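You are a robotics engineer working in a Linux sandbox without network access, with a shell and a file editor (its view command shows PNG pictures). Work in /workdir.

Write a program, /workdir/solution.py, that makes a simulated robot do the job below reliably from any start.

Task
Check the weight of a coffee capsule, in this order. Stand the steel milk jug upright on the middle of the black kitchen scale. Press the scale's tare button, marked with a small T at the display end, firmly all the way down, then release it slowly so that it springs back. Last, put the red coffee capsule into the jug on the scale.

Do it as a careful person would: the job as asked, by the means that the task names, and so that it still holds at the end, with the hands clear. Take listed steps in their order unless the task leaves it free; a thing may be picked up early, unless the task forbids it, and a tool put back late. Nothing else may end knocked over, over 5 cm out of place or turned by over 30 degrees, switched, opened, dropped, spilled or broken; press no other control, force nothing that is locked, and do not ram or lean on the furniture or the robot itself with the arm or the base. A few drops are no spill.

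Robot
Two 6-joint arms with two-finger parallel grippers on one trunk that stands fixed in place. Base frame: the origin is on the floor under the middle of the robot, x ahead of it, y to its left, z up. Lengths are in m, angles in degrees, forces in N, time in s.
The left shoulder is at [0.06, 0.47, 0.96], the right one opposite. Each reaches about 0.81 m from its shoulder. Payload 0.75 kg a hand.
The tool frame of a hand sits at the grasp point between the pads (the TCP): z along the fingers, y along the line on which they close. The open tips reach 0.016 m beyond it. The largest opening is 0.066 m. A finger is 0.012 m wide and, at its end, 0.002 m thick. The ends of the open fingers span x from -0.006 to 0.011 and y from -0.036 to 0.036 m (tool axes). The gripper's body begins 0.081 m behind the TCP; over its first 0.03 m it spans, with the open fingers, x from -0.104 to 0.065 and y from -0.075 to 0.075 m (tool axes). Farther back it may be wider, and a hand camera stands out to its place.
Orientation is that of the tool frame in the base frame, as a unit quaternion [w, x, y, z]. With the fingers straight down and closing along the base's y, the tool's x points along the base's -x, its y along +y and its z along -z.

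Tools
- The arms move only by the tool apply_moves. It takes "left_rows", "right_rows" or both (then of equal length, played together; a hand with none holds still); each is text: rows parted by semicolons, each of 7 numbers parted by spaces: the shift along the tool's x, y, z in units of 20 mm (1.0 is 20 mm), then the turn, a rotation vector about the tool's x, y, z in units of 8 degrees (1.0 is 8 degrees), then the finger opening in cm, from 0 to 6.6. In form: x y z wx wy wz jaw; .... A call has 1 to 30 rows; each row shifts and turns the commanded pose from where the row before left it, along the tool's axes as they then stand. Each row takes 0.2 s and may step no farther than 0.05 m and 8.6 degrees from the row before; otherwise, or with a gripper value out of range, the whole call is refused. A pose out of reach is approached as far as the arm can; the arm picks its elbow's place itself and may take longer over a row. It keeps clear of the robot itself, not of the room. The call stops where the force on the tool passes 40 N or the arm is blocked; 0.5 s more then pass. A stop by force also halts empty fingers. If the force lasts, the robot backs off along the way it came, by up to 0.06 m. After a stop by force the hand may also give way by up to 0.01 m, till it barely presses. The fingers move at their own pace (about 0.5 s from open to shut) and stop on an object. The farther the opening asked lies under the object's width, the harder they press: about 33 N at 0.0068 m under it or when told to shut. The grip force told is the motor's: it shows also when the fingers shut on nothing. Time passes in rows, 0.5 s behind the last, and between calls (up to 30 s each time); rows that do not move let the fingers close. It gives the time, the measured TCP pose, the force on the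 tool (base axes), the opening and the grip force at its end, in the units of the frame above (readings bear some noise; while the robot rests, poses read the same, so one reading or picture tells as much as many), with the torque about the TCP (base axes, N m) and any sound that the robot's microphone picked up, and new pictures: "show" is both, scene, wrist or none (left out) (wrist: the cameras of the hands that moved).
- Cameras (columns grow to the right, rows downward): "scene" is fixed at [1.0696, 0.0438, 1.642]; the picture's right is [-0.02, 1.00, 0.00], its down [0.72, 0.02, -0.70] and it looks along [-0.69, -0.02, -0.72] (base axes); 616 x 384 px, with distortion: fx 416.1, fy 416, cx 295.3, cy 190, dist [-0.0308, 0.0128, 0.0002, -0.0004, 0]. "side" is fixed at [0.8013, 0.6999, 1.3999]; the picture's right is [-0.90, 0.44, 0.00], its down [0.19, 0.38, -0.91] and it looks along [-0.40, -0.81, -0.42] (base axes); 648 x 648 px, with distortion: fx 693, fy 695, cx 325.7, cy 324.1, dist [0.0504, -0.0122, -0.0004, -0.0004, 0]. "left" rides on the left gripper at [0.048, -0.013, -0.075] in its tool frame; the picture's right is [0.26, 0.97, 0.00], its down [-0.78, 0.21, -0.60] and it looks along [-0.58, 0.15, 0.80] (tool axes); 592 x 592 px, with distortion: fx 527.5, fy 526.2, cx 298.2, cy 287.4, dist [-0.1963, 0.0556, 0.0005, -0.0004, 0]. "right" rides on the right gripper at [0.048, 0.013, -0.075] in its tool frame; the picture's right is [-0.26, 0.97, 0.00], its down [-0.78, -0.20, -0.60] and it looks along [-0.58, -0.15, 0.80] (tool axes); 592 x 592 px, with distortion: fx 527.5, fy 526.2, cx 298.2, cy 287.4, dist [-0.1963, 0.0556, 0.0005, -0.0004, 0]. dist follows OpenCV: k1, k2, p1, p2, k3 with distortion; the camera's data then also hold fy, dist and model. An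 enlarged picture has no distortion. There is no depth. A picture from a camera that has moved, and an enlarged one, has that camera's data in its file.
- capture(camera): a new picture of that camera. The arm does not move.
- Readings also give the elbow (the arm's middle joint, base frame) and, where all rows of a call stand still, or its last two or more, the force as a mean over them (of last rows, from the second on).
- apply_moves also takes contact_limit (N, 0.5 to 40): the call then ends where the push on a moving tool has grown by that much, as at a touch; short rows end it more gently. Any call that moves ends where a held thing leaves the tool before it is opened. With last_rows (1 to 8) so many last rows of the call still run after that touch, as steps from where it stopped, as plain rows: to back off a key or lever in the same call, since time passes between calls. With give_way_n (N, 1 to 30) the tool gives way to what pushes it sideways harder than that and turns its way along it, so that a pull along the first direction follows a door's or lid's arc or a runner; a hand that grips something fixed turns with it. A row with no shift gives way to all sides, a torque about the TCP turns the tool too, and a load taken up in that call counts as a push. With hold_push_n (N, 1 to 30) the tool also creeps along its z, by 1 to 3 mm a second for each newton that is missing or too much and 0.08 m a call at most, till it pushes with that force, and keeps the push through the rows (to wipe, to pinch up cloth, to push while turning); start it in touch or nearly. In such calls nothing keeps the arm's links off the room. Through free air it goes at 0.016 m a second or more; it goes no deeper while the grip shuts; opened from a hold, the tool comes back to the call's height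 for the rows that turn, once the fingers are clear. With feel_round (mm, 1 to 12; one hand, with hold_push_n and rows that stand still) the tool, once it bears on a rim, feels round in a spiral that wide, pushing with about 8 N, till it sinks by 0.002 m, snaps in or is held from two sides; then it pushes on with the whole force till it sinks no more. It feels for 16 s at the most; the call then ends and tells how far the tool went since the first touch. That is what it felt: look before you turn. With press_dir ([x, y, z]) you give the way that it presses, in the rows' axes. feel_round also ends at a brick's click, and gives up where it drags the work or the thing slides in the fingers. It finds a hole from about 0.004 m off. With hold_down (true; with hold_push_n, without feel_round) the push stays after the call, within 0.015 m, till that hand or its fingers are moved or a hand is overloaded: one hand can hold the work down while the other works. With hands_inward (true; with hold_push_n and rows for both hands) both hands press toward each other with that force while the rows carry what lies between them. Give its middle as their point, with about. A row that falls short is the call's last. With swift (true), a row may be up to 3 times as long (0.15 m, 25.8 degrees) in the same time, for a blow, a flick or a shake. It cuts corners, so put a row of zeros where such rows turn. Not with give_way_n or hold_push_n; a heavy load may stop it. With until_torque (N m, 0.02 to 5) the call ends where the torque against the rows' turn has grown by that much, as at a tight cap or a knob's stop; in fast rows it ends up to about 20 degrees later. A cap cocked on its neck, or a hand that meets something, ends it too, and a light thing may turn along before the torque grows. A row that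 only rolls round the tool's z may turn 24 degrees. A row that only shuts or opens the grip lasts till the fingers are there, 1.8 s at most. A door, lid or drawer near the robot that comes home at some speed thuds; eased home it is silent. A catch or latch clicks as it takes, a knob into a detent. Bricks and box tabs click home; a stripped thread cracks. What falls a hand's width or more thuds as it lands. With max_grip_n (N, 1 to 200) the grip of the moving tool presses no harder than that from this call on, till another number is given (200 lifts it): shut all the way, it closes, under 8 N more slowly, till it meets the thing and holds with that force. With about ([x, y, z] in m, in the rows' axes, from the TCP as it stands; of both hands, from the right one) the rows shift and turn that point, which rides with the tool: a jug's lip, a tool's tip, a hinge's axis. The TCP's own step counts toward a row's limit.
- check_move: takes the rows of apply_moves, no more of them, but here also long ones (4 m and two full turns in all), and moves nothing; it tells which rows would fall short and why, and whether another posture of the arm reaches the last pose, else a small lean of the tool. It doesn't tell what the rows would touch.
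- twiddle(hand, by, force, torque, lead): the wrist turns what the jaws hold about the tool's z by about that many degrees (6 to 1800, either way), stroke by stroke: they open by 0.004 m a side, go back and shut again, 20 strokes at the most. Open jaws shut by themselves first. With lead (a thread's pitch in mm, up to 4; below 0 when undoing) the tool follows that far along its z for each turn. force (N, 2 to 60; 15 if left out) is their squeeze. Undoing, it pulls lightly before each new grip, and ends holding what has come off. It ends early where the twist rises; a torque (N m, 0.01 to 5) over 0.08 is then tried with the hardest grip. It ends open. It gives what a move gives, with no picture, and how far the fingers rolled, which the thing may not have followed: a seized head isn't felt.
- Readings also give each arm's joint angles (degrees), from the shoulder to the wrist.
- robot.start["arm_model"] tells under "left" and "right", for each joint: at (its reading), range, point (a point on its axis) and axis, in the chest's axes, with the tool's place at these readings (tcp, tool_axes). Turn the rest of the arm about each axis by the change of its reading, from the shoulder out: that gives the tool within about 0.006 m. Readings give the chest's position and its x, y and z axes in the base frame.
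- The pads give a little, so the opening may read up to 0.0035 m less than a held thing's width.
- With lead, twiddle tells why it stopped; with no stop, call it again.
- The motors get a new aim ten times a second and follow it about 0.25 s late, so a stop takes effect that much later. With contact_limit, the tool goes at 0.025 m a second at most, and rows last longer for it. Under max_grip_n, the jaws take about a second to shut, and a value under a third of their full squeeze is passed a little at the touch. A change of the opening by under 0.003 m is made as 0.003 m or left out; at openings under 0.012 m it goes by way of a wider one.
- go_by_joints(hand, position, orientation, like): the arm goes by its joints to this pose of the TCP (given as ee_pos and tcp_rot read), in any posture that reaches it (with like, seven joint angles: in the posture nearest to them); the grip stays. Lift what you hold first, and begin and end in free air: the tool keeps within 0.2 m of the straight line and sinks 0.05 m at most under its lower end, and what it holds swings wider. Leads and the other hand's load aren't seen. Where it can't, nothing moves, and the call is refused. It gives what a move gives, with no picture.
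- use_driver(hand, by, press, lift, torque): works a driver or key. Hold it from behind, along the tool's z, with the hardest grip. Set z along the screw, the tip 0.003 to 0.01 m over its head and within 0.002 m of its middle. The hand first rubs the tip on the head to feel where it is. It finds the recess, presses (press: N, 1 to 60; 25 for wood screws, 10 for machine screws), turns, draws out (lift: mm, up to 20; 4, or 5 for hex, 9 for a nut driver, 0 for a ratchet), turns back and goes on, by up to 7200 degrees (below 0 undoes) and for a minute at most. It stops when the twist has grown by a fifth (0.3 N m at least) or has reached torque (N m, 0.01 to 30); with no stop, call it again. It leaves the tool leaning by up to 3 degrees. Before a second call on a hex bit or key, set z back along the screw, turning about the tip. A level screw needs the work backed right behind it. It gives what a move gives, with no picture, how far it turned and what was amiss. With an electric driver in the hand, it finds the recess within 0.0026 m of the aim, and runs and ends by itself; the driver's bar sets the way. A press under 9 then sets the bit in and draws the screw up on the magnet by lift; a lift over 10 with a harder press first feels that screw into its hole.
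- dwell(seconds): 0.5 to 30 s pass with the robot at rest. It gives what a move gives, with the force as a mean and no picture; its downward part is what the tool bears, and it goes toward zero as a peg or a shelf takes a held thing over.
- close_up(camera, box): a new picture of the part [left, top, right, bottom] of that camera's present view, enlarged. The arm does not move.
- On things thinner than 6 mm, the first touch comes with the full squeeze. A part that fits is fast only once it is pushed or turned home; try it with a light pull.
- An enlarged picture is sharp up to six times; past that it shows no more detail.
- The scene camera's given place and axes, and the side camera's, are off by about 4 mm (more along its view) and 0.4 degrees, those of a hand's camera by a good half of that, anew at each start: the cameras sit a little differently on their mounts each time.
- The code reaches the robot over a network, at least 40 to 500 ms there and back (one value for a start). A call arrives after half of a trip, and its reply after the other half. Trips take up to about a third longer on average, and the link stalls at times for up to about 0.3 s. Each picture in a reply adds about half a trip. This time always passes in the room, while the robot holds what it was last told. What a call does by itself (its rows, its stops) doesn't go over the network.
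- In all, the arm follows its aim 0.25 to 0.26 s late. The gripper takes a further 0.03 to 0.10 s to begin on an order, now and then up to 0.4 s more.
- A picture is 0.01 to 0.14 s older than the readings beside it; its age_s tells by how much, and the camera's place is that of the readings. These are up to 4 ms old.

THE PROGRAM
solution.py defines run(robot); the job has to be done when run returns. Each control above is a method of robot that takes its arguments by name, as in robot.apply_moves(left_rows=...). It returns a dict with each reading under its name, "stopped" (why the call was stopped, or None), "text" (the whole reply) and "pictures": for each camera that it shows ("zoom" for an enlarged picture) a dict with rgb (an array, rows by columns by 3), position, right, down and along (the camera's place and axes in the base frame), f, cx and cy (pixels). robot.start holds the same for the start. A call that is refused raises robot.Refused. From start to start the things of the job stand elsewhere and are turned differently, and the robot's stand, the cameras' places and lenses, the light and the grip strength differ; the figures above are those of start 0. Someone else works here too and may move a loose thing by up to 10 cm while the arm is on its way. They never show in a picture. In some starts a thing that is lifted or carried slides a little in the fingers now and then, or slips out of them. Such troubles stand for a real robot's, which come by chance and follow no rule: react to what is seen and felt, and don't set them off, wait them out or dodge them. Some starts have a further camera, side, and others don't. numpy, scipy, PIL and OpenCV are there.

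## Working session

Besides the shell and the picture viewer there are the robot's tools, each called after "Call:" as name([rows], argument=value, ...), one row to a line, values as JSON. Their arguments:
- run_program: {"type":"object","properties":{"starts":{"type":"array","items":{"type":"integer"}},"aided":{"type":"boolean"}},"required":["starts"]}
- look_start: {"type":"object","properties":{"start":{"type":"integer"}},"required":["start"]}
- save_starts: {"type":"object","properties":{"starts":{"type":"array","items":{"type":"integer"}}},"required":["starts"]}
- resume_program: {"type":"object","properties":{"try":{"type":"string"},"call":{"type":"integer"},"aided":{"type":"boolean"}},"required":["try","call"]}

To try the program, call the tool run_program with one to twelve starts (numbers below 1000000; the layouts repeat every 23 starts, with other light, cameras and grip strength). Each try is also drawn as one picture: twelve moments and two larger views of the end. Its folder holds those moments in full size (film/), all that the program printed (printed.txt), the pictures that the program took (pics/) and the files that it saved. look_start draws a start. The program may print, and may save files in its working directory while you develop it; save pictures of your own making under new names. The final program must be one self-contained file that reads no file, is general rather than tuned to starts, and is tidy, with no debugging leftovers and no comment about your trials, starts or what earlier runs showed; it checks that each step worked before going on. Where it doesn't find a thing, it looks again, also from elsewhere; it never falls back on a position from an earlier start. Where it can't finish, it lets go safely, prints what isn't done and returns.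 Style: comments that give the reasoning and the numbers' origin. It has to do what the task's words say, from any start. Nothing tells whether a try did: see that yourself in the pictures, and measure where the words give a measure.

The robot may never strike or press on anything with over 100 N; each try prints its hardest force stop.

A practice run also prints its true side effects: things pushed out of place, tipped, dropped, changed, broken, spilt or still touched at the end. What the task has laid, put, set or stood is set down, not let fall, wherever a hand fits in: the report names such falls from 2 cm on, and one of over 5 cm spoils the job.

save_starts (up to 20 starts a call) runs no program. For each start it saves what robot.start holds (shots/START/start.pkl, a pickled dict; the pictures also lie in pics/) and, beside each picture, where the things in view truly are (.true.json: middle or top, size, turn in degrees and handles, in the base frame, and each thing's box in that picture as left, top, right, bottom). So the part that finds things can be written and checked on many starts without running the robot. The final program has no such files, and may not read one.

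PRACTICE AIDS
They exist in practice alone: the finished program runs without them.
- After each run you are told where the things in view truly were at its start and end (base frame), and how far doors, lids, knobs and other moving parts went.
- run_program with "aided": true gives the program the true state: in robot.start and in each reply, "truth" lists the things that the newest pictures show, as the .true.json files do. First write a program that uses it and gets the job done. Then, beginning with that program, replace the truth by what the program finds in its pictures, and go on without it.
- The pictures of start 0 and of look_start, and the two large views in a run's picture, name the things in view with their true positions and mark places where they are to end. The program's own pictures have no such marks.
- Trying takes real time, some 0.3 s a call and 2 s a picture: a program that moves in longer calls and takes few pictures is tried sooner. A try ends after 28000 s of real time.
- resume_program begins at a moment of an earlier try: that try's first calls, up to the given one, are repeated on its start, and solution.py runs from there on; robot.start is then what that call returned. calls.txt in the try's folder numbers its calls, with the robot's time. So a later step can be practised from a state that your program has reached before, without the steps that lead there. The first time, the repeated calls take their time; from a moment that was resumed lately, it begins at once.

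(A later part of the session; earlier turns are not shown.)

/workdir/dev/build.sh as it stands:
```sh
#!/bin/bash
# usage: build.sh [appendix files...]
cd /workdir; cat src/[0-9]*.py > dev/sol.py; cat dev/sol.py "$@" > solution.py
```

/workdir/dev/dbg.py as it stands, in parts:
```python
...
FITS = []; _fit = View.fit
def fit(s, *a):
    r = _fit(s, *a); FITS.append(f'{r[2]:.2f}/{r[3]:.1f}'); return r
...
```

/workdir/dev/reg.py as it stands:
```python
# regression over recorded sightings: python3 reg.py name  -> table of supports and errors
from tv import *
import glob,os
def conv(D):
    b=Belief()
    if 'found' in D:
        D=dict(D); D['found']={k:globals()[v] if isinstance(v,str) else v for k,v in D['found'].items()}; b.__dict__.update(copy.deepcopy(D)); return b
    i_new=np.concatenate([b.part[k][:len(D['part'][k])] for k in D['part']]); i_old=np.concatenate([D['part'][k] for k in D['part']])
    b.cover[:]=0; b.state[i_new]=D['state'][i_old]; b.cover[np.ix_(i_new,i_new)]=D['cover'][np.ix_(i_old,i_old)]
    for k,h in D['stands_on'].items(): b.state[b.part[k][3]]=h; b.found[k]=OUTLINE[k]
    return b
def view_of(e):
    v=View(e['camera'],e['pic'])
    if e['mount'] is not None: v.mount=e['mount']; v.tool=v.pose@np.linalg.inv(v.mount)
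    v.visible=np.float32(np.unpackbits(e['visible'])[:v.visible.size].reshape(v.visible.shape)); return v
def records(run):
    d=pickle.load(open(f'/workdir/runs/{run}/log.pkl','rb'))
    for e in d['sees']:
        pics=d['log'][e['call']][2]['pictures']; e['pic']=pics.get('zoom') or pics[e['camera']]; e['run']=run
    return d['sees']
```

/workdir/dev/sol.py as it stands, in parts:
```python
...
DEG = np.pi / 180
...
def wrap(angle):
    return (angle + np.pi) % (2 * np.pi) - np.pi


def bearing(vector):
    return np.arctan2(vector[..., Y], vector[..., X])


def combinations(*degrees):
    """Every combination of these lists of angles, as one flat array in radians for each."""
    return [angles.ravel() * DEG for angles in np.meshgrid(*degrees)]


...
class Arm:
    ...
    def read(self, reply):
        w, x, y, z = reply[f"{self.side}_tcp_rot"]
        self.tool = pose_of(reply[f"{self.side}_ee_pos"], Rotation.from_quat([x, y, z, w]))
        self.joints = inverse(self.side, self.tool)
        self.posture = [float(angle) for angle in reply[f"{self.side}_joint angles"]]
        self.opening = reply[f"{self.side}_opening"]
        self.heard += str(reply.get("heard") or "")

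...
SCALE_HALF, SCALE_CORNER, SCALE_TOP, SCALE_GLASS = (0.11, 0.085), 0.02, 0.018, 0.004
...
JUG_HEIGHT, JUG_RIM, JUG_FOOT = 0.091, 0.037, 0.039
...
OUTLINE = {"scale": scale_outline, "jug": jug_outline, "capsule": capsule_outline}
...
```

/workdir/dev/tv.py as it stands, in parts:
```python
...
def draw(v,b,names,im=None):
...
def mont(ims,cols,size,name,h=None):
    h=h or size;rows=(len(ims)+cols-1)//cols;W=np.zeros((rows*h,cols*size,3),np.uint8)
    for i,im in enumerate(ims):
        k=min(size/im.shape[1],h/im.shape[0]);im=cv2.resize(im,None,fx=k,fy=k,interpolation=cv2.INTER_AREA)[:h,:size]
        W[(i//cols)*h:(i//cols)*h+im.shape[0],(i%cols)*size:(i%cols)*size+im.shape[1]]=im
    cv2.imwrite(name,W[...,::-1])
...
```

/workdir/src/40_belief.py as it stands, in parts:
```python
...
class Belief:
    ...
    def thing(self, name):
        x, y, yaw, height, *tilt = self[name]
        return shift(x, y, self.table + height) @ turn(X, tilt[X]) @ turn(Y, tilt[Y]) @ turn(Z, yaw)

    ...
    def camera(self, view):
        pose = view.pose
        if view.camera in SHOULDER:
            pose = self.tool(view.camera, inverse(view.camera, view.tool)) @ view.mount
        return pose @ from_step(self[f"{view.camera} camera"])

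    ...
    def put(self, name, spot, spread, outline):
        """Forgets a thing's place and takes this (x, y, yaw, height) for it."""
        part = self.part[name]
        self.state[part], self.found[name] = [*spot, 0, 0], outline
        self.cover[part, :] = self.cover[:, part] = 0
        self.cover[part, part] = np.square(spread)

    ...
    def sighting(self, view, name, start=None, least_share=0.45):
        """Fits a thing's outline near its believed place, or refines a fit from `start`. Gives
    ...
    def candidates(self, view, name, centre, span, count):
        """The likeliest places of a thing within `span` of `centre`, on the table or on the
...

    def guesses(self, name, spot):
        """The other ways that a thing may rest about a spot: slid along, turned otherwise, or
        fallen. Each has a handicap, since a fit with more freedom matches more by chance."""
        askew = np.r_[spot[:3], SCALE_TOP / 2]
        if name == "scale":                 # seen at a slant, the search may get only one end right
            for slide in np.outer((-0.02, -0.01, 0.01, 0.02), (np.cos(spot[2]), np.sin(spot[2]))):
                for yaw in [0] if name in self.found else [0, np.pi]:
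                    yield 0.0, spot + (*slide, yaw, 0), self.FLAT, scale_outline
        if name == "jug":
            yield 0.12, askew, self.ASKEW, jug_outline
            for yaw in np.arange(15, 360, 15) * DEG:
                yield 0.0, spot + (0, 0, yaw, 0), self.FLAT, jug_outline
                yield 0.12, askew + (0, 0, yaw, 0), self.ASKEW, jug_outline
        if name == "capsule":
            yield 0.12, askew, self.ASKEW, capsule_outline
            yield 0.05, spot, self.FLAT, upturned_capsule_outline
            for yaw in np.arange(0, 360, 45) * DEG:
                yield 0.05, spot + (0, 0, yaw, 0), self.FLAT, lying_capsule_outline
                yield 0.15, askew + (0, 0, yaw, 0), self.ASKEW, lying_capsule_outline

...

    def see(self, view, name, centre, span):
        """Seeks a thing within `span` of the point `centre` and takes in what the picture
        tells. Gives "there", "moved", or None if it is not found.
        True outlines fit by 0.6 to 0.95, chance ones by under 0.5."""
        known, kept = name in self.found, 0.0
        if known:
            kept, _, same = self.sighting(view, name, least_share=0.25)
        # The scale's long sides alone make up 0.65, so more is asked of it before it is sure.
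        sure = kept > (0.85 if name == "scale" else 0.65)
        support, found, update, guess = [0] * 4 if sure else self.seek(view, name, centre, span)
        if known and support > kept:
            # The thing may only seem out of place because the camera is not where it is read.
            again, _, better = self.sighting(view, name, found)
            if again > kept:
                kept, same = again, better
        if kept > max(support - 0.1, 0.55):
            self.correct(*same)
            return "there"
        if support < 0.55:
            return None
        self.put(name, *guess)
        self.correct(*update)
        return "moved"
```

Call:
run_program(starts=[120,124,125,126,127,128,129,130,131,132,133,134], aided=true)

```text
start 120: the program ran to its end; ended at 149 s after 86 calls; force stops 0; side effects: none; picture: runs/026_start120/film.png
truly, at the start (base frame, m): milk pitcher middle [0.386, -0.026, 0.945], turned -163.0 degrees; kitchen scale pan top [0.628, 0.197, 0.918], turned -90.0 degrees; kitchen scale tare button middle [0.524, 0.142, 0.919], slid to -0.0 (shut 0.0, open 0.002); coffee capsule middle [0.445, 0.106, 0.913], turned 42.0 degrees
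truly, at the end (base frame, m): milk pitcher middle [0.614, 0.202, 0.963], turned 169.0 degrees; kitchen scale pan top [0.628, 0.197, 0.918], turned -90.0 degrees; kitchen scale tare button middle [0.524, 0.142, 0.919], slid to -0.0 (shut 0.0, open 0.002); coffee capsule middle [0.62, 0.21, 0.936], turned -170.0 degrees
truly, parts that move: kitchen scale tare button slides from 0 (shut) to 2 (open) mm: -0 at the start, -0 to 2 on the way, -0 at the end
Trouble: the jug has been moved.
Done.

start 124: the program ran to its end; ended at 125 s after 76 calls; force stops 0; side effects: none; picture: runs/026_start124/film.png
truly, at the start (base frame, m): milk pitcher middle [0.311, -0.12, 0.945], turned 6.0 degrees; kitchen scale pan top [0.487, 0.08, 0.918], turned -90.0 degrees; kitchen scale tare button middle [0.383, 0.025, 0.919], slid to -0.0 (shut 0.0, open 0.002); coffee capsule middle [0.312, -0.021, 0.913], turned 47.0 degrees; saucer middle [0.479, -0.22, 0.91], turned -90.0 degrees; kitchen scale middle [0.469, 0.08, 0.909], turned -90.0 degrees
truly, at the end (base frame, m): milk pitcher middle [0.511, 0.075, 0.963], turned 5.0 degrees; kitchen scale tare button middle [0.383, 0.025, 0.919], slid to -0.0 (shut 0.0, open 0.002); coffee capsule middle [0.494, 0.067, 0.935], turned 10.0 degrees; saucer middle [0.479, -0.22, 0.91], turned -90.0 degrees; teaspoon middle [0.62, -0.38, 0.907], turned -6.0 degrees
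truly, parts that move: kitchen scale tare button slides from 0 (shut) to 2 (open) mm: -0 at the start, -0 to 2 on the way, -0 at the end
Done.

start 125: the program ran to its end; ended at 235 s after 126 calls; force stops 0; side effects: none; picture: runs/026_start125/film.png
truly, at the start (base frame, m): milk pitcher middle [0.361, 0.011, 0.945], turned 167.0 degrees; kitchen scale pan top [0.562, 0.18, 0.918], turned -90.0 degrees; kitchen scale tare button middle [0.458, 0.125, 0.919], slid to -0.0 (shut 0.0, open 0.002); coffee capsule middle [0.58, 0.056, 0.913], turned -58.0 degrees; kitchen scale middle [0.544, 0.18, 0.909], turned -90.0 degrees
truly, at the end (base frame, m): milk pitcher middle [0.551, 0.192, 0.963], turned 134.0 degrees; kitchen scale tare button middle [0.458, 0.125, 0.919], slid to -0.0 (shut 0.0, open 0.002); coffee capsule middle [0.579, 0.169, 0.938], turned 85.0 degrees
truly, parts that move: kitchen scale tare button slides from 0 (shut) to 2 (open) mm: -0 at the start, -0 to 2 on the way, -0 at the end
Trouble: the jug has been moved.
Trouble: the left arm stopped in row 7 (left hand): the held thing left the tool; the commanded pose is now the measured one.
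Trouble: the capsule is not where it was thought to be.
Done.

start 126: the program ran to its end; ended at 163 s after 95 calls; force stops 0; side effects: none; picture: runs/026_start126/film.png
truly, at the start (base frame, m): milk pitcher middle [0.299, -0.134, 0.945], turned 124.0 degrees; kitchen scale pan top [0.523, 0.08, 0.918], turned -90.0 degrees; kitchen scale tare button middle [0.419, 0.025, 0.919], slid to -0.0 (shut 0.0, open 0.002); coffee capsule middle [0.519, -0.098, 0.913], turned 15.0 degrees; kitchen scale middle [0.505, 0.08, 0.909], turned -90.0 degrees; saucer middle [0.515, -0.22, 0.91], turned -90.0 degrees
truly, at the end (base frame, m): milk pitcher middle [0.512, 0.094, 0.963], turned 119.0 degrees; kitchen scale pan top [0.523, 0.08, 0.918], turned -90.0 degrees; kitchen scale tare button middle [0.419, 0.025, 0.919], slid to -0.0 (shut 0.0, open 0.002); coffee capsule middle [0.538, 0.081, 0.936], turned -161.0 degrees; saucer middle [0.515, -0.22, 0.91], turned -90.0 degrees; teaspoon middle [0.62, -0.38, 0.907], turned -6.0 degrees
truly, parts that move: kitchen scale tare button slides from 0 (shut) to 2 (open) mm: -0 at the start, -0 to 2 on the way, -0 at the end
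Done.

start 127: the program ran to its end; ended at 174 s after 85 calls; force stops 0; side effects: none; picture: runs/026_start127/film.png
truly, at the start (base frame, m): milk pitcher middle [0.459, -0.115, 0.945], turned 146.0 degrees; kitchen scale pan top [0.692, 0.18, 0.918], turned -90.0 degrees; kitchen scale tare button middle [0.588, 0.125, 0.919], slid to -0.0 (shut 0.0, open 0.002); coffee capsule middle [0.506, 0.001, 0.913], turned 61.0 degrees
truly, at the end (base frame, m): milk pitcher middle [0.679, 0.19, 0.963], turned 154.0 degrees; kitchen scale pan top [0.692, 0.18, 0.918], turned -90.0 degrees; kitchen scale tare button middle [0.588, 0.125, 0.919], slid to -0.0 (shut 0.0, open 0.002); coffee capsule middle [0.697, 0.183, 0.935], turned 92.0 degrees
truly, parts that move: kitchen scale tare button slides from 0 (shut) to 2 (open) mm: -0 at the start, -0 to 2 on the way, -0 at the end
Trouble: the jug has been moved.
Done.

start 128: the program ran to its end; ended at 163 s after 88 calls; force stops 0; side effects: none; picture: runs/026_start128/film.png
truly, at the start (base frame, m): milk pitcher middle [0.363, 0.065, 0.945], turned 26.0 degrees; kitchen scale pan top [0.628, 0.245, 0.918], turned -90.0 degrees; kitchen scale tare button middle [0.524, 0.19, 0.919], slid to -0.0 (shut 0.0, open 0.002); coffee capsule middle [0.508, 0.034, 0.913], turned 56.0 degrees; kitchen scale middle [0.61, 0.245, 0.909], turned -90.0 degrees
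truly, at the end (base frame, m): milk pitcher middle [0.649, 0.249, 0.963], turned 13.0 degrees; kitchen scale pan top [0.628, 0.245, 0.918], turned -90.0 degrees; kitchen scale tare button middle [0.524, 0.19, 0.919], slid to -0.0 (shut 0.0, open 0.002); coffee capsule middle [0.628, 0.261, 0.936], turned 40.0 degrees
truly, parts that move: kitchen scale tare button slides from 0 (shut) to 2 (open) mm: -0 at the start, -0 to 2 on the way, -0 at the end
Trouble: the jug has been moved.
Done.

start 129: the program ran to its end; ended at 199 s after 101 calls; force stops 0; side effects: none; picture: runs/026_start129/film.png
truly, at the start (base frame, m): milk pitcher middle [0.428, -0.113, 0.945], turned -17.0 degrees; kitchen scale pan top [0.628, 0.084, 0.918], turned -90.0 degrees; kitchen scale tare button middle [0.524, 0.029, 0.919], slid to -0.0 (shut 0.0, open 0.002); coffee capsule middle [0.627, -0.051, 0.913], turned -116.0 degrees
truly, at the end (base frame, m): milk pitcher middle [0.652, 0.086, 0.963], turned 3.0 degrees; kitchen scale pan top [0.628, 0.084, 0.918], turned -90.0 degrees; kitchen scale tare button middle [0.524, 0.029, 0.919], slid to -0.0 (shut 0.0, open 0.002); coffee capsule middle [0.647, 0.084, 0.936], turned 149.0 degrees; teaspoon middle [0.62, -0.48, 0.907], turned -6.0 degrees
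truly, parts that move: kitchen scale tare button slides from 0 (shut) to 2 (open) mm: -0 at the start, -0 to 2 on the way, -0 at the end
Done.

start 130: the program ran to its end; ended at 205 s after 125 calls; force stops 1, the hardest at 40 N; side effects: none; picture: runs/026_start130/film.png
truly, at the start (base frame, m): milk pitcher middle [0.521, -0.041, 0.945], turned 91.0 degrees; kitchen scale pan top [0.694, 0.18, 0.918], turned -90.0 degrees; kitchen scale tare button middle [0.59, 0.125, 0.919], slid to -0.0 (shut 0.0, open 0.002); coffee capsule middle [0.617, 0.025, 0.913], turned 54.0 degrees
truly, at the end (base frame, m): milk pitcher middle [0.696, 0.19, 0.963], turned 101.0 degrees; kitchen scale pan top [0.694, 0.18, 0.918], turned -90.0 degrees; kitchen scale tare button middle [0.59, 0.125, 0.919], slid to -0.0 (shut 0.0, open 0.002); coffee capsule middle [0.688, 0.175, 0.936], turned 62.0 degrees
truly, parts that move: kitchen scale tare button slides from 0 (shut) to 2 (open) mm: -0 at the start, -0 to 2 on the way, -0 at the end
Done.

start 131: the program ran to its end; ended at 129 s after 74 calls; force stops 0; side effects: none; picture: runs/026_start131/film.png
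truly, at the start (base frame, m): milk pitcher middle [0.371, -0.087, 0.945], turned -143.0 degrees; kitchen scale pan top [0.547, 0.13, 0.918], turned -90.0 degrees; kitchen scale tare button middle [0.443, 0.075, 0.919], slid to -0.0 (shut 0.0, open 0.002); coffee capsule middle [0.347, 0.033, 0.913], turned 88.0 degrees; kitchen scale middle [0.529, 0.13, 0.909], turned -90.0 degrees; saucer middle [0.539, -0.17, 0.91], turned -90.0 degrees
truly, at the end (base frame, m): milk pitcher middle [0.558, 0.109, 0.963], turned -86.0 degrees; kitchen scale pan top [0.547, 0.13, 0.918], turned -90.0 degrees; kitchen scale tare button middle [0.443, 0.075, 0.919], slid to -0.0 (shut 0.0, open 0.002); coffee capsule middle [0.547, 0.133, 0.936], turned -132.0 degrees
truly, parts that move: kitchen scale tare button slides from 0 (shut) to 2 (open) mm: -0 at the start, -0 to 2 on the way, -0 at the end
Done.

start 132: the program ran to its end; ended at 538 s after 265 calls; force stops 0; side effects: none; picture: runs/026_start132/film.png
truly, at the start (base frame, m): milk pitcher middle [0.363, -0.203, 0.945], turned -118.0 degrees; kitchen scale pan top [0.564, 0.13, 0.918], turned -90.0 degrees; kitchen scale tare button middle [0.46, 0.075, 0.919], slid to -0.0 (shut 0.0, open 0.002); coffee capsule middle [0.387, -0.017, 0.913], turned -46.0 degrees; saucer middle [0.556, -0.17, 0.91], turned -90.0 degrees
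truly, at the end (base frame, m): milk pitcher middle [0.508, 0.001, 0.949], turned -102.0 degrees; kitchen scale pan top [0.564, 0.13, 0.918], turned -90.0 degrees; kitchen scale tare button middle [0.46, 0.075, 0.919], slid to -0.0 (shut 0.0, open 0.002); coffee capsule middle [0.387, -0.017, 0.913], turned -46.0 degrees
truly, parts that move: kitchen scale tare button slides from 0 (shut) to 2 (open) mm: -0 at the start, -0 to -0 on the way, -0 at the end
Trouble: the jug has been moved.
Trouble: the left arm stopped in row 11 (left hand): the held thing left the tool; the commanded pose is now the measured one.
Trouble: the jug is nowhere to be seen.
Trouble: the jug is nowhere to be seen.
Trouble: the jug is nowhere to be seen.
Trouble: the jug is nowhere to be seen.
Trouble: the jug is nowhere to be seen.
Trouble: the jug is nowhere to be seen.
Not done: the jug is not on the middle of the scale; the scale is not tared; the capsule is not in the jug.

start 133: the program ran to its end; ended at 116 s after 74 calls; force stops 0; side effects: none; picture: runs/026_start133/film.png
truly, at the start (base frame, m): milk pitcher middle [0.329, -0.097, 0.945], turned -92.0 degrees; kitchen scale pan top [0.472, 0.18, 0.918], turned -90.0 degrees; kitchen scale tare button middle [0.368, 0.125, 0.919], slid to -0.0 (shut 0.0, open 0.002); coffee capsule middle [0.392, 0.057, 0.913], turned -122.0 degrees; kitchen scale middle [0.454, 0.18, 0.909], turned -90.0 degrees; saucer middle [0.464, -0.12, 0.91], turned -90.0 degrees
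truly, at the end (base frame, m): milk pitcher middle [0.481, 0.168, 0.963], turned -73.0 degrees; kitchen scale pan top [0.472, 0.18, 0.918], turned -90.0 degrees; kitchen scale tare button middle [0.368, 0.125, 0.919], slid to -0.0 (shut 0.0, open 0.002); coffee capsule middle [0.491, 0.178, 0.935], turned -71.0 degrees; kitchen scale middle [0.454, 0.18, 0.909], turned -90.0 degrees
truly, parts that move: kitchen scale tare button slides from 0 (shut) to 2 (open) mm: -0 at the start, -0 to 2 on the way, -0 at the end
Done.

start 134: the program ran to its end; ended at 111 s after 75 calls; force stops 0; side effects: none; picture: runs/026_start134/film.png
truly, at the start (base frame, m): milk pitcher middle [0.382, 0.063, 0.945], turned 136.0 degrees; kitchen scale pan top [0.504, 0.334, 0.918], turned -45.0 degrees; kitchen scale tare button middle [0.47, 0.222, 0.919], slid to -0.0 (shut 0.0, open 0.002); coffee capsule middle [0.613, 0.213, 0.913], turned 85.0 degrees; kitchen scale middle [0.491, 0.322, 0.909], turned -45.0 degrees
truly, at the end (base frame, m): milk pitcher middle [0.492, 0.344, 0.963], turned 135.0 degrees; kitchen scale pan top [0.504, 0.334, 0.918], turned -45.0 degrees; kitchen scale tare button middle [0.469, 0.222, 0.919], slid to -0.0 (shut 0.0, open 0.002); coffee capsule middle [0.502, 0.336, 0.935], turned 91.0 degrees; kitchen scale middle [0.491, 0.322, 0.909], turned -45.0 degrees
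truly, parts that move: kitchen scale tare button slides from 0 (shut) to 2 (open) mm: -0 at the start, -0 to 2 on the way, -0 at the end
Done.
```

View /workdir/runs/026_start132/film.png

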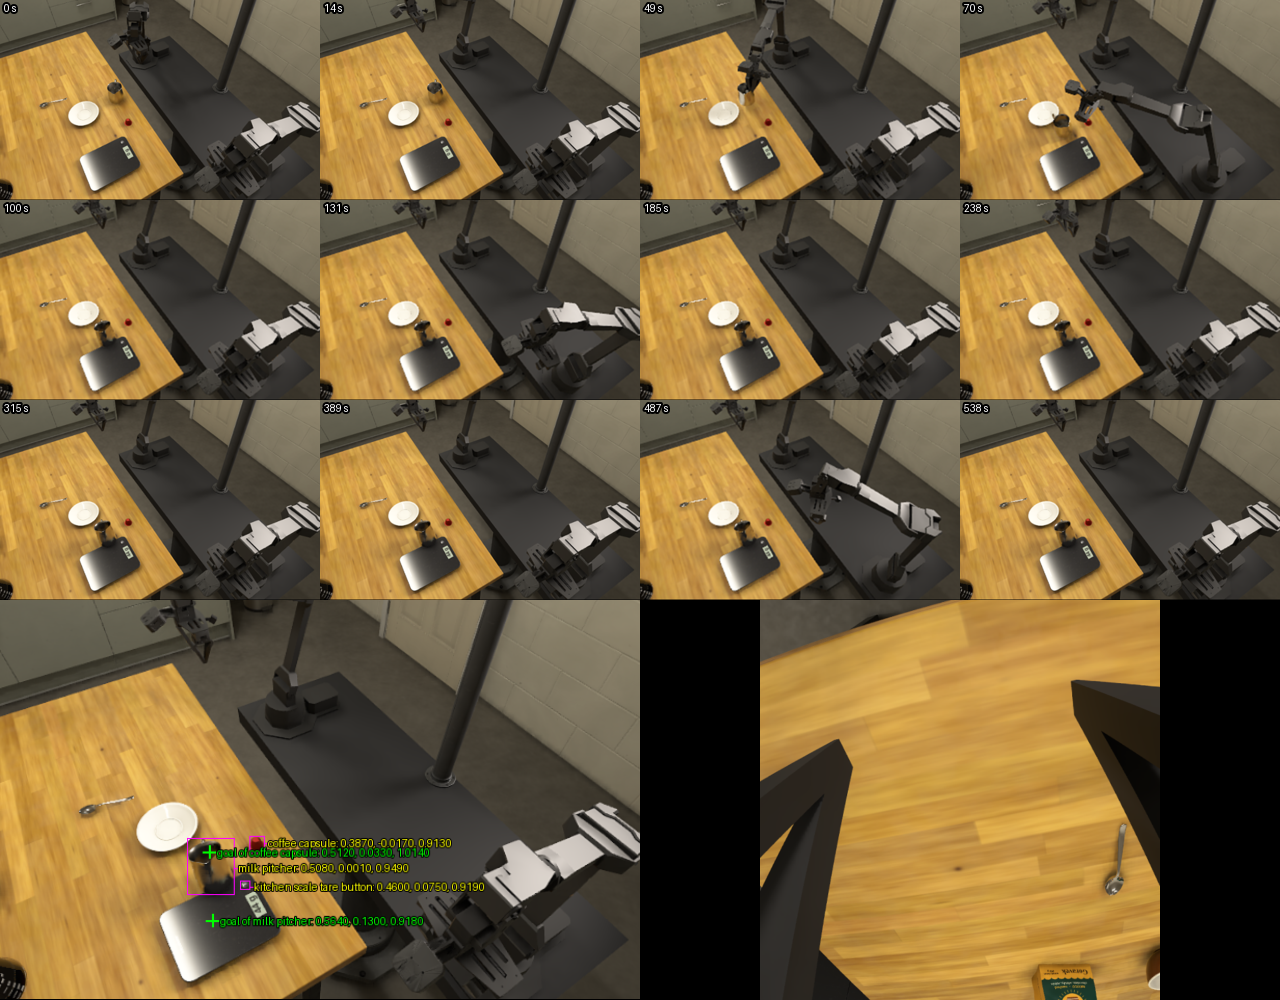

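```bash
cd /workdir && sed -n 14,75p runs/026_start132/debug.txt | cut -c1-190; cat dev/rs.py; python3 - <<'E'
import pickle
L=pickle.load(open('/workdir/runs/026_start132/log.pkl','rb'))['log']
for n,k,r in L[::-1]:
    t=[x for x in r.get('truth',[]) if x['name']=='milk pitcher']
    if t: print(t); break
E
```

```text
PLAN #18 jug c4.7 right lean25 bend85 roll7 gap 48 -> [485.  -35.  895.2] yaw -75
  #19 t39 right to [ 384. -178. 1090.] miss [0.6 1.2 1.5] bend 47 open 66.0 F [-13.6, -11.5, -8.9]
 #20 SEE right jug there 0.80/1.0  chg [-0.2 -0.1  0.5] err [-0.4 -1.9 -0.9] table 894.7
PLAN #20 jug c4.2 right lean30 bend90 roll7 gap 48 -> [500.  -35.  894.7] yaw -75
  #21 t42 right to [ 389. -143. 1020.] miss [ 1.8 -0.1  0.2] bend 89 open 66.0 F [11.0, 10.5, 2.9]
 #22 SEE right jug there 0.87/0.7  chg [-1.5 -1.1 -0.1] err [-1.9 -3.  -1. ] table 896.1
  #24 t45 right to [ 408. -128.  978.] miss [ 0.5 -2.6 -3.2] bend 91 open 36.0 F [-3.7, -3.1, 3.6]
  #25 t46 right to [ 408. -128.  978.] miss [-0.6 -0.6 -1.2] bend 90 open 36.0 F [-3.8, -6.0, -5.3]
GRASP #26 jug opening 3.6
  #27 t49 right to [ 404. -132. 1033.] miss [-1.2 -1.2 -7.5] bend 91 open 3.6 F [0.8, 1.6, -10.2]
  #28 t51 right to [ 462.  -25. 1034.] miss [-1.6 -1.9 -0.1] bend 48 open 3.6 F [-16.7, -13.3, -9.5]
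  #29 t53 right to [469. -23. 994.] miss [-0.1  0.3  0.6] bend 46 open 3.6 F [-18.2, -14.2, -7.6]
  #30 t55 right to [469. -23. 974.] miss [ 1.5 -0.6  4.4] bend 46 open 3.6 F [1.1, 1.3, 8.5]
  #32 t58 right to [ 469.  -49. 1017.] miss [ 0.9 -0.9  0.3] bend 45 open 35.6 F [0.7, 1.1, -7.8]
  #33 t59 right to [ 464.  -54. 1068.] miss [ 2.  -1.3  0.8] bend 45 open 35.6 F [14.2, 11.0, 3.1]
  #34 t62 right to [ 302. -465. 1154.] miss [-2.5  0.3  1.5] bend 78 open 35.6 F [9.5, 1.5, 8.3]
PLAN #36 jug c1.7 left lean35 bend33 roll19 gap 49 -> [565.6 128.1 914.1] yaw -75
  #37 t66 left to [ 414.  191. 1110.] miss [1.8 0.6 1.3] bend 41 open 66.0 F [-15.3, 11.2, -12.1]
SEE_FINGERS #38 left True [-1.1  0.7  1.7]
 #38 SEE left scale there 0.04/0.9 0.90/0.9 0.30/0.9 ..6 max 0.90/0.9  chg [ 0.8 -0.1  0. ] err [ 2.4 -1.9 -0.4] table 897.6
  #39 t70 left to [ 431.   31. 1047.] miss [-1.1  0.3  0.9] bend 48 open 66.0 F [2.1, -2.5, 7.0]
 #40 SEE left jug there 0.75/1.0  chg [6.2 2.6 1.5] err [ 2.3 -1.1 -0.5] table 898.0
PLAN #40 jug c1.6 left lean35 bend31 roll16 gap 49 -> [565.9 127.4 916. ] yaw -75
  #41 t72 left to [ 464.  -20. 1009.] miss [0.8 1.  5.4] bend 39 open 66.0 F [-14.7, 16.4, -5.0]
 #42 SEE left jug there 0.78/0.9  chg [-0.1 -0.1  0.1] err [ 2.2 -1.2 -0.4] table 898.1
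  #44 t75 left to [477. -45. 969.] miss [-1.1 -0.1  1.9] bend 31 open 36.0 F [-18.8, 20.3, -6.7]
  #45 t76 left to [477. -45. 969.] miss [-0.  -1.3  1.9] bend 30 open 36.0 F [-18.5, 20.0, -6.3]
GRASP #46 jug opening 5.4
  #47 t79 left to [ 475.  -43. 1024.] miss [-2.2  0.4 -9.6] bend 32 open 5.2 F [21.9, -23.2, 4.4]
  STOP 48 stopped in row 11 (left hand): the held thing left the tool; the commanded pose is now the measured one
  #49 t83 left to [ 530.  115. 1025.] miss [ -7.9 -24.4   0.7] bend 52 open 0.0 F [15.4, -9.8, 5.1]
TROUBLE the left arm stopped in row 11 (left hand): the held thing left the tool; the commanded pose is now the measured one
  #50 t84 left to [ 519.   93. 1057.] miss [-1.4  0.8  0.3] bend 52 open 0.0 F [19.1, -12.6, 6.4]
  #51 t87 left to [ 292.  470. 1151.] miss [-0.7 -0.4 -0.5] bend 78 open 0.0 F [9.7, 0.4, 7.8]
 #53 SEE scene jug None 0.13/1.0 0.20/1.0 0.16/1.0 ..4 max 0.20/1.0  chg [0. 0. 0.] err [ -5.6 -50.6  28.6] table 898.1
 #54 SEE scene jug None 0.20/1.0 0.14/1.0 0.08/1.0 ..4 max 0.20/1.0  chg [0. 0. 0.] err [ -5.6 -50.6  28.6] table 898.1
 #55 SEE scene jug None 0.11/1.0 0.14/1.0 0.21/1.0 ..4 max 0.21/1.0  chg [0. 0. 0.] err [ -5.6 -50.6  28.6] table 898.1
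 #56 SEE scene jug None 0.14/1.0 0.13/1.0 0.11/1.0 ..4 max 0.14/1.0  chg [0. 0. 0.] err [ -5.6 -50.6  28.6] table 898.1
 #57 SEE scene jug None 0.17/1.0 0.13/1.0 0.10/1.0 ..4 max 0.17/1.0  chg [0. 0. 0.] err [ -5.6 -50.6  28.6] table 898.1
 #59 SEE side jug None 0.23/1.0 0.12/1.0 0.18/1.0 ..51 max 0.27/1.0  chg [0. 0. 0.] err [ -5.6 -50.6  28.6] table 898.1
 #60 SEE side jug None 0.13/1.0 0.10/1.0 0.12/1.0 ..4 max 0.13/1.0  chg [0. 0. 0.] err [ -5.6 -50.6  28.6] table 898.1
 #61 SEE side jug None 0.24/1.0 0.15/1.0 0.11/1.0 ..51 max 0.26/1.0  chg [0. 0. 0.] err [ -5.6 -50.6  28.6] table 898.1
 #62 SEE side jug None 0.22/1.0 0.18/1.0 0.15/1.0 ..51 max 0.27/1.0  chg [0. 0. 0.] err [ -5.6 -50.6  28.6] table 898.1
 #63 SEE side jug None 0.12/1.0 0.12/1.0 0.00/0.0 ..4 max 0.12/1.0  chg [0. 0. 0.] err [ -5.6 -50.6  28.6] table 898.1
  #64 t110 left to [ 374.  176. 1123.] miss [ 4.3  0.6 -1. ] bend 48 open 0.0 F [-10.8, 11.0, -11.1]
 #66 SEE left jug None 0.14/1.0 0.12/1.0 0.12/1.0 ..4 max 0.16/1.0  chg [0. 0. 0.] err [ -5.6 -50.6  28.6] table 898.1
  #67 t114 left to [ 322.  112. 1123.] miss [-2.7  0.1 -2.3] bend 45 open 65.6 F [-10.6, 15.3, -12.0]
 #68 SEE left jug None 0.16/1.0 0.19/0.9 0.17/1.0 ..4 max 0.19/0.9  chg [0. 0. 0.] err [ -5.6 -50.6  28.6] table 898.1
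  #69 t117 left to [ 270.  220. 1149.] miss [-4.5 -1.2  1.1] bend 59 open 65.6 F [7.8, -11.2, 9.2]
 #70 SEE left jug None 0.26/1.0 0.30/1.0 0.15/1.0 ..51 max 0.30/1.0  chg [0. 0. 0.] err [ -5.6 -50.6  28.6] table 898.1
  #71 t122 left to [ 423.  215. 1123.] miss [1.7 2.6 2.8] bend 43 open 65.6 F [-14.0, 9.7, -11.5]
 #72 SEE left jug None 0.27/1.0 0.21/1.0 0.16/1.0 ..51 max 0.45/1.0  chg [0. 0. 0.] err [ -5.6 -50.6  28.6] table 898.1
  #73 t126 left to [ 470.  391. 1137.] miss [0.4 3.4 3. ] bend 40 open 65.6 F [3.4, -0.6, -5.1]
 #74 SEE left jug None 0.30/1.0 0.31/1.0 0.13/1.0 ..51 max 0.37/1.0  chg [0. 0. 0.] err [ -5.6 -50.6  28.6] table 898.1
  #75 t131 left to [ 270.  397. 1149.] miss [-0.4  0.8 -0.5] bend 80 open 65.6 F [9.3, -1.8, 6.5]
 #76 SEE left jug None 0.26/1.0 0.24/1.0 0.23/1.0 ..51 max 0.41/1.0  chg [0. 0. 0.] err [ -5.6 -50.6  28.6] table 898.1
  #77 t136 left to [ 292.  470. 1151.] miss [-0.9 -0.2 -2.8] bend 78 open 65.6 F [-8.0, -1.1, -11.6]
  #78 t140 right to [ 319.  -97. 1128.] miss [-0.8  2.7 -3.2] bend 45 open 35.6 F [-9.9, -14.3, -10.3]
 #80 SEE right jug None 0.25/1.0 0.34/1.0 0.17/1.0 ..51 max 0.35/1.0  chg [0. 0. 0.] err [ -5.6 -50.6  28.6] table 898.1
  #81 t146 right to [ 270. -206. 1151.] miss [-2.2  0.7  0.8] bend 60 open 66.0 F [8.7, 12.0, 8.4]
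 #82 SEE right jug None 0.19/1.0 0.27/1.0 0.27/1.0 ..51 max 0.35/1.0  chg [0. 0. 0.] err [ -5.6 -50.6  28.6] table 898.1
  #83 t151 right to [ 425. -200. 1128.] miss [-1.8 -1.5 -3. ] bend 46 open 66.0 F [-13.5, -8.9, -9.1]
# replay SEE calls: python3 dev/rs.py out cols size run:call[,call] ...
from reg import *
if __name__=='__main__':
    ims=[]
    for a in sys.argv[4:]:
        run,calls=a.split(':'); R=records(run)
        for c in map(int,calls.split(',')):
            for e in R:
                if e['call']==c:
                    v,b=view_of(e),conv(e['pre']); FITS.clear(); r=b.see(v,e['name'],e['centre'],e['span']); print(run,c,e['name'],e['ok'],'now',r,FITS[:6])
                    im=draw(v,b,[e['name']]); cv2.putText(im,f'{run} {c} {r}',(10,25),0,.8,(0,255,255),2); ims.append(im)
    mont(ims,int(sys.argv[2]),int(sys.argv[3]),sys.argv[1])
[{'name': 'milk pitcher', 'centre': [0.508, 0.001, 0.949], 'size': [0.113, 0.078, 0.091], 'yaw': -102.0, 'tilt': 23, 'foot_top_z': [0.883, 1.015], 'handles': [[0.499, -0.046, 0.939]]}]
```

```bash
cd /workdir && cat dev/reg.py; ls runs/026_start132/pics | head -50 | tr '\n' ' '; PYTHONPATH=$PYTHONPATH:dev OMP_NUM_THREADS=1 timeout 300 python3 dev/rs.py dev/m0.png 3 440 026_start132:53,54,59,66,68,80
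```

```text
# regression over recorded sightings: python3 reg.py name  -> table of supports and errors
from tv import *
import glob,os
def conv(D):
    b=Belief()
    if 'found' in D:
        D=dict(D); D['found']={k:globals()[v] if isinstance(v,str) else v for k,v in D['found'].items()}; b.__dict__.update(copy.deepcopy(D)); return b
    i_new=np.concatenate([b.part[k][:len(D['part'][k])] for k in D['part']]); i_old=np.concatenate([D['part'][k] for k in D['part']])
    b.cover[:]=0; b.state[i_new]=D['state'][i_old]; b.cover[np.ix_(i_new,i_new)]=D['cover'][np.ix_(i_old,i_old)]
    for k,h in D['stands_on'].items(): b.state[b.part[k][3]]=h; b.found[k]=OUTLINE[k]
    return b
def view_of(e):
    v=View(e['camera'],e['pic'])
    if e['mount'] is not None: v.mount=e['mount']; v.tool=v.pose@np.linalg.inv(v.mount)
    v.visible=np.float32(np.unpackbits(e['visible'])[:v.visible.size].reshape(v.visible.shape)); return v
def records(run):
    d=pickle.load(open(f'/workdir/runs/{run}/log.pkl','rb'))
    for e in d['sees']:
        pics=d['log'][e['call']][2]['pictures']; e['pic']=pics.get('zoom') or pics[e['camera']]; e['run']=run
    return d['sees']
000_left.json 000_left.png 000_right.json 000_right.png 000_scene.json 000_scene.png 000_side.json 000_side.png 003_scene.json 003_scene.png 004_zoom.json 004_zoom.png 005_scene.json 005_scene.png 006_zoom.json 006_zoom.png 008_scene.json 008_scene.png 009_zoom.json 009_zoom.png 010_scene.json 010_scene.png 011_side.json 011_side.png 013_right.json 013_right.png 016_right.json 016_right.png 020_scene.json 020_scene.png 021_side.json 021_side.png 023_right.json 023_right.png 026_right.json 026_right.png 042_scene.json 042_scene.png 043_side.json 043_side.png 045_left.json 045_left.png 048_left.json 048_left.png 050_left.json 050_left.png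 063_scene.json 063_scene.png 064_zoom.json 064_zoom.png 026_start132 53 jug None now None [(0.13, 1.0), (0.2, 1.0), (0.16, 1.0), (0.09, 1.0)]
026_start132 54 jug None now None [(0.2, 1.0), (0.14, 1.0), (0.08, 1.0), (0.11, 1.0)]
026_start132 59 jug None now None [(0.23, 1.0), (0.12, 1.0), (0.18, 1.0), (0.14, 1.0), (0.1, 1.0), (0.19, 1.0)]
026_start132 66 jug None now None [(0.14, 1.0), (0.12, 1.0), (0.12, 1.0), (0.16, 1.0)]
026_start132 68 jug None now None [(0.16, 1.0), (0.19, 0.88), (0.17, 1.0), (0.12, 0.73)]
026_start132 80 jug None now None [(0.25, 1.0), (0.34, 1.0), (0.17, 1.0), (0.2, 1.0), (0.28, 1.0), (0.34, 1.0)]
```

View /workdir/dev/m0.png

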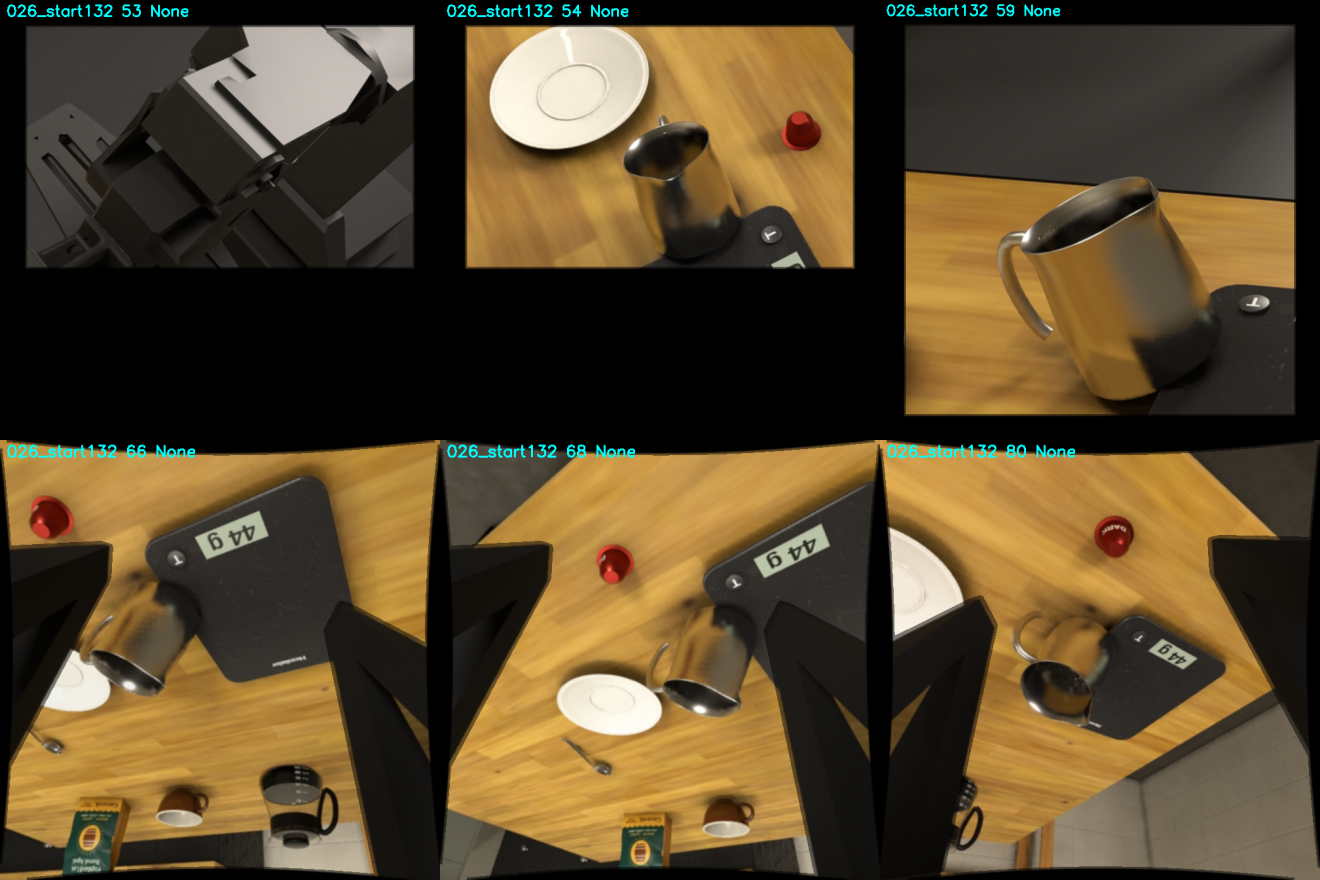

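```bash
cd /workdir && cat dev/tv.py; grep -l "tilt[1-9][0-9]" runs/*/debug.txt; grep -h "jug moved.*tilt[3-9]\|jug moved.*tilt[1-9][0-9]" runs/*/debug.txt | cut -c1-170; python3 - <<'E'
import pickle,glob
# jug slips and how the jug lay afterwards
n=0
for f in sorted(glob.glob('/workdir/runs/0[12]*/log.pkl')):
    try: L=pickle.load(open(f,'rb'))['log']
    except Exception as e: continue
    op={}
    for i,(nm,k,r) in enumerate(L):
        if r.get('stopped') and 'left the tool' in r['stopped']:
            side='left' if 'left hand' in r['stopped'] else 'right'
            if 0.001<op.get(side,0)<0.012:
                for _,_,r2 in L[i+1:]:
                    t=[x for x in r2.get('truth',[]) if x['name']=='milk pitcher']
                    if t: print(f[14:-8],i,t[0]['centre'],t[0]['tilt']); break
        for s in 'left','right':
            if s+'_opening' in r: op[s]=r[s+'_opening']
E
```

```text
import sys,pickle,json,time; sys.path.insert(0,'/workdir/dev')
from sol import *
np.set_printoptions(linewidth=200,suppress=True,precision=2)
def truth(things):
    out={}
    for t in things:
        y=t.get('yaw',0)*DEG
        if t['name']=='milk pitcher': out['jug']=np.r_[np.array(t['centre'][:2])-.0175*np.array([np.cos(y),np.sin(y)]),y]
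        if t['name']=='coffee capsule': out['capsule']=np.r_[t['centre'][:2],0]
        if t['name']=='kitchen scale pan': y+=np.pi/2; out['scale']=np.r_[np.array(t['top'][:2])-.018*np.array([np.cos(y),np.sin(y)]),y]
    return out
def err(b,n,t): d=b[n]-t[n]; return np.array([d[0]*1000,d[1]*1000,0 if n=='capsule' else wrap(d[2])/DEG])
def draw(v,b,names,im=None):
    im=np.uint8(v.rgb*(0.5+0.5*v.visible[...,None])) if im is None else im
    for n in names:
        if n not in b.found: continue
        T=np.linalg.inv(b.camera(v))@b.thing(n)
        for e in b.found[n](np.linalg.inv(T)[:3,3]):
            for u in v.project(place(T,e[1])):
                if abs(u).max()<3000: cv2.circle(im,tuple(int(a) for a in np.round(u*8)),10,(0,255,0),-1,shift=3)
    return im
def mont(ims,cols,size,name,h=None):
    h=h or size;rows=(len(ims)+cols-1)//cols;W=np.zeros((rows*h,cols*size,3),np.uint8)
    for i,im in enumerate(ims):
        k=min(size/im.shape[1],h/im.shape[0]);im=cv2.resize(im,None,fx=k,fy=k,interpolation=cv2.INTER_AREA)[:h,:size]
        W[(i//cols)*h:(i//cols)*h+im.shape[0],(i%cols)*size:(i%cols)*size+im.shape[1]]=im
    cv2.imwrite(name,W[...,::-1])
FITS=[]
_fit=View.fit
def fit(s,*a):
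    r=_fit(s,*a); FITS.append((round(float(r[2]),2),round(float(r[3]),2))); return r
View.fit=fit
 #34 SEE right jug moved 0.06/0.8 0.36/0.7 0.11/1.0 ..53 max 0.83/0.3 jug_o z6 tilt4 chg [ 51.8  -8.4 139.1] err [ 52.   -9.1 139.8] table 898.9
 #40 SEE right jug moved 0.04/1.0 0.72/0.7 0.08/1.0 ..53 max 0.92/0.7 jug_o z2 tilt4 chg [ -55.1   13.7 -143.1] err [-3.1  4.6 -3.3] table 898.8
013_start0 23 [0.551, -0.174, 0.93] 91
016_start0 20 [0.415, -0.136, 0.945] 0
016_start0 155 [0.377, -0.125, 0.945] 0
016_start0 341 [0.413, -0.122, 0.945] 0
016_start0 387 [0.383, -0.137, 0.945] 0
016_start11 26 [0.34, -0.119, 0.945] 0
016_start11 112 [0.298, -0.141, 0.945] 0
016_start11 320 [0.358, -0.106, 0.945] 0
016_start11 339 [0.309, -0.124, 0.945] 0
016_start15 313 [0.318, -0.03, 0.945] 0
016_start15 542 [0.287, -0.038, 0.945] 0
017_start7 269 [0.443, -0.15, 0.945] 0
018_start2 19 [0.388, -0.185, 0.945] 0
019_start7 39 [0.351, -0.017, 0.945] 0
020_start25 61 [0.361, -0.03, 0.945] 0
021_start46 23 [0.391, -0.146, 0.945] 0
022_start48 49 [0.433, -0.098, 0.945] 0
022_start63 48 [0.384, -0.11, 0.945] 0
022_start63 67 [0.494, -0.01, 0.945] 0
023_start77 51 [0.422, -0.008, 0.945] 0
023_start80 20 [0.344, -0.123, 0.945] 0
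024_start102 21 [0.374, 0.087, 0.945] 0
024_start104 47 [0.377, -0.014, 0.945] 0
024_start111 31 [0.538, 0.08, 0.945] 0
025_start114 21 [0.281, -0.156, 0.945] 0
025_start114 51 [0.34, -0.062, 0.945] 0
025_start119 21 [0.421, 0.027, 0.945] 0
026_start132 48 [0.508, 0.001, 0.949] 23
```

```bash
cd /workdir && python3 - <<'E'
def sub(path, old, new):
    s = open(path).read()
    assert s.count(old) == 1, (path, old, s.count(old))
    open(path, 'w').write(s.replace(old, new))
b='src/40_belief.py'
sub(b, '''        """Forgets a thing's place and takes this (x, y, yaw, height) for it."""
        part = self.part[name]
        self.state[part], self.found[name] = [*spot, 0, 0], outline
''', '''        """Forgets a thing's place and takes this one for it; tilts that are left out are 0."""
        part = self.part[name]
        self.state[part], self.found[name] = np.pad(spot, (0, 6 - len(spot))), outline
''')
s=open(b).read()
i=s.index('    def guesses(self'); j=s.index('    def see(self')
s=s[:i]+'''    def leaning_jugs(self, view, spot):
        """The places of a jug that has fallen with its foot on the edge of something and shows
        its mouth where an upright one at `spot` would. On an edge 2 cm high it leans by 15 to
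        30 degrees, and its mouth is then 98 mm up, whichever it is."""
        eye = self.camera(view)[:3, 3] - (0, 0, self.table)
        sight = np.r_[spot[:2], spot[3] + JUG_HEIGHT] - eye
        mouth = eye + sight * (0.098 - eye[Z]) / sight[Z]
        for way, lean in zip(*combinations(np.arange(0, 360, 30), (16, 26))):
            x, y = np.cos(way), np.sin(way)
            foot = mouth[:2] - JUG_HEIGHT * np.sin(lean) * np.array([x, y])
            yield np.r_[foot, spot[2], JUG_FOOT * np.sin(lean), -lean * y, lean * x]

    def guesses(self, name, handicap, spot, spread):
        """The other ways that a thing may rest about a spot: slid along, turned otherwise, or
        fallen. Each has a handicap, since a fit with more freedom matches more by chance."""
        if name == "scale":                 # seen at a slant, the search may get only one end right
            for slide in np.outer((-0.02, -0.01, 0.01, 0.02), (np.cos(spot[2]), np.sin(spot[2]))):
                for yaw in [0] if name in self.found else [0, np.pi]:
                    yield 0.0, spot + (*slide, yaw, 0), self.FLAT, scale_outline
        if name == "jug":
            for yaw in np.arange(15, 360, 15) * DEG:
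                yield handicap, spot + yaw * np.eye(len(spot))[2], spread, jug_outline
        if name == "capsule":
            askew = np.r_[spot[:3], SCALE_TOP / 2]
            yield 0.12, askew, self.ASKEW, capsule_outline
            yield 0.05, spot, self.FLAT, upturned_capsule_outline
            for yaw in np.arange(0, 360, 45) * DEG:
                yield 0.05, spot + (0, 0, yaw, 0), self.FLAT, lying_capsule_outline
                yield 0.15, askew + (0, 0, yaw, 0), self.ASKEW, lying_capsule_outline

    def seek(self, view, name, centre, span):
        """The best fit of a thing within `span` of `centre`, wherever it was believed to be:
        its score, the pose, the update, and the arguments of `put` that these go with."""
        def attempt(handicap, *guess):
            trial = copy.deepcopy(self)
            trial.put(name, *guess)
            support, found, update = trial.sighting(view, name)
            return support - handicap, found, update, guess

        def best_of(fits):
            return max(fits, key=lambda fit: fit[0], default=[0.0] * 4)

        def refined(handicap, fit):
            if not 0.22 < fit[0] < 0.85:    # hopeless, or beyond doubt
                return fit
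            guesses = self.guesses(name, handicap, *fit[3][:2])
            return best_of([fit] + [attempt(*guess) for guess in guesses])

        spots = self.candidates(view, name, centre, span, 4)
        best = refined(0.0, best_of([attempt(0.0, spot, self.FLAT, OUTLINE[name]) for spot in spots]))
        if name == "jug" and best[0] < 0.65:
            fits = [attempt(0.12, leaning, self.ASKEW, jug_outline)
                    for spot in spots for leaning in self.leaning_jugs(view, spot)]
            best = best_of([best, refined(0.12, best_of(fits))])
        return best

'''+s[j:]
open(b,'w').write(s)
E
dev/build.sh dev/dbg.py; cat > dev/r_lean.py <<'E'
from reg import *
run=sys.argv[1]; lo,hi=int(sys.argv[2]),int(sys.argv[3]); ims=[]
for e in records(run):
    if e['name']=='jug' and lo<=e['call']<=hi:
        v,b=view_of(e),conv(e['pre']); FITS.clear(); t=time.time(); r=b.see(v,'jug',e['centre'],e['span'])
        z=b.thing('jug')[:3,2]
        print(e['call'],e['camera'],e['ok'],'now',r,len(FITS),max(FITS,default=0),'%.1fs'%(time.time()-t), (b.middle if 0 else b.thing('jug')[:3,3]*1000,'yaw %.0f tilt %.0f way %.0f'%(wrap(b['jug'][2])/DEG,np.arccos(z[2])/DEG,bearing(z)/DEG)) if r else '',flush=True)
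        im=draw(v,b,['jug']); cv2.putText(im,f"{e['call']} {r}",(10,25),0,.8,(0,255,255),2); ims.append(im)
mont(ims,6,300,'dev/m0.png')
E
PYTHONPATH=$PYTHONPATH:dev OMP_NUM_THREADS=1 timeout 500 python3 -u dev/r_lean.py 026_start132 53 90
```

```text
53 scene None now None 100 (0.25, 1.0) 2.5s 
54 scene None now moved 123 (0.86, 1.0) 3.1s (array([513.44,  29.84, 909.15]), 'yaw -101 tilt 22 way -91')
55 scene None now None 100 (0.32, 1.0) 3.0s 
56 scene None now None 100 (0.29, 1.0) 3.1s 
57 scene None now None 100 (0.33, 1.0) 2.8s 
59 side None now None 146 (0.52, 1.0) 4.0s 
60 side None now None 100 (0.33, 1.0) 2.7s 
61 side None now moved 146 (0.84, 1.0) 4.1s (array([507.77,  35.32, 909.9 ]), 'yaw -101 tilt 23 way -90')
62 side None now None 146 (0.64, 1.0) 4.1s 
63 side None now None 100 (0.25, 1.0) 3.2s 
66 left None now None 123 (0.55, 1.0) 7.2s 
68 left None now moved 123 (0.85, 1.0) 6.1s (array([517.57,  31.23, 908.88]), 'yaw -102 tilt 23 way -93')
70 left None now None 146 (0.55, 1.0) 8.1s 
72 left None now None 146 (0.51, 1.0) 7.7s 
74 left None now None 146 (0.56, 1.0) 9.7s 
76 left None now None 146 (0.62, 0.53) 7.7s 
80 right None now moved 146 (0.76, 1.0) 7.6s (array([518.5 ,  33.08, 908.8 ]), 'yaw -100 tilt 24 way -93')
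82 right None now moved 146 (0.75, 1.0) 8.1s (array([521.6 ,  33.54, 907.96]), 'yaw -100 tilt 24 way -94')
84 right None now None 146 (0.77, 0.41) 6.9s 
86 right None now moved 146 (0.67, 1.0) 6.5s (array([ 811.28, -412.12,  914.42]), 'yaw -159 tilt 29 way -19')
88 right None now None 100 (0.24, 1.0) 4.9s 
```

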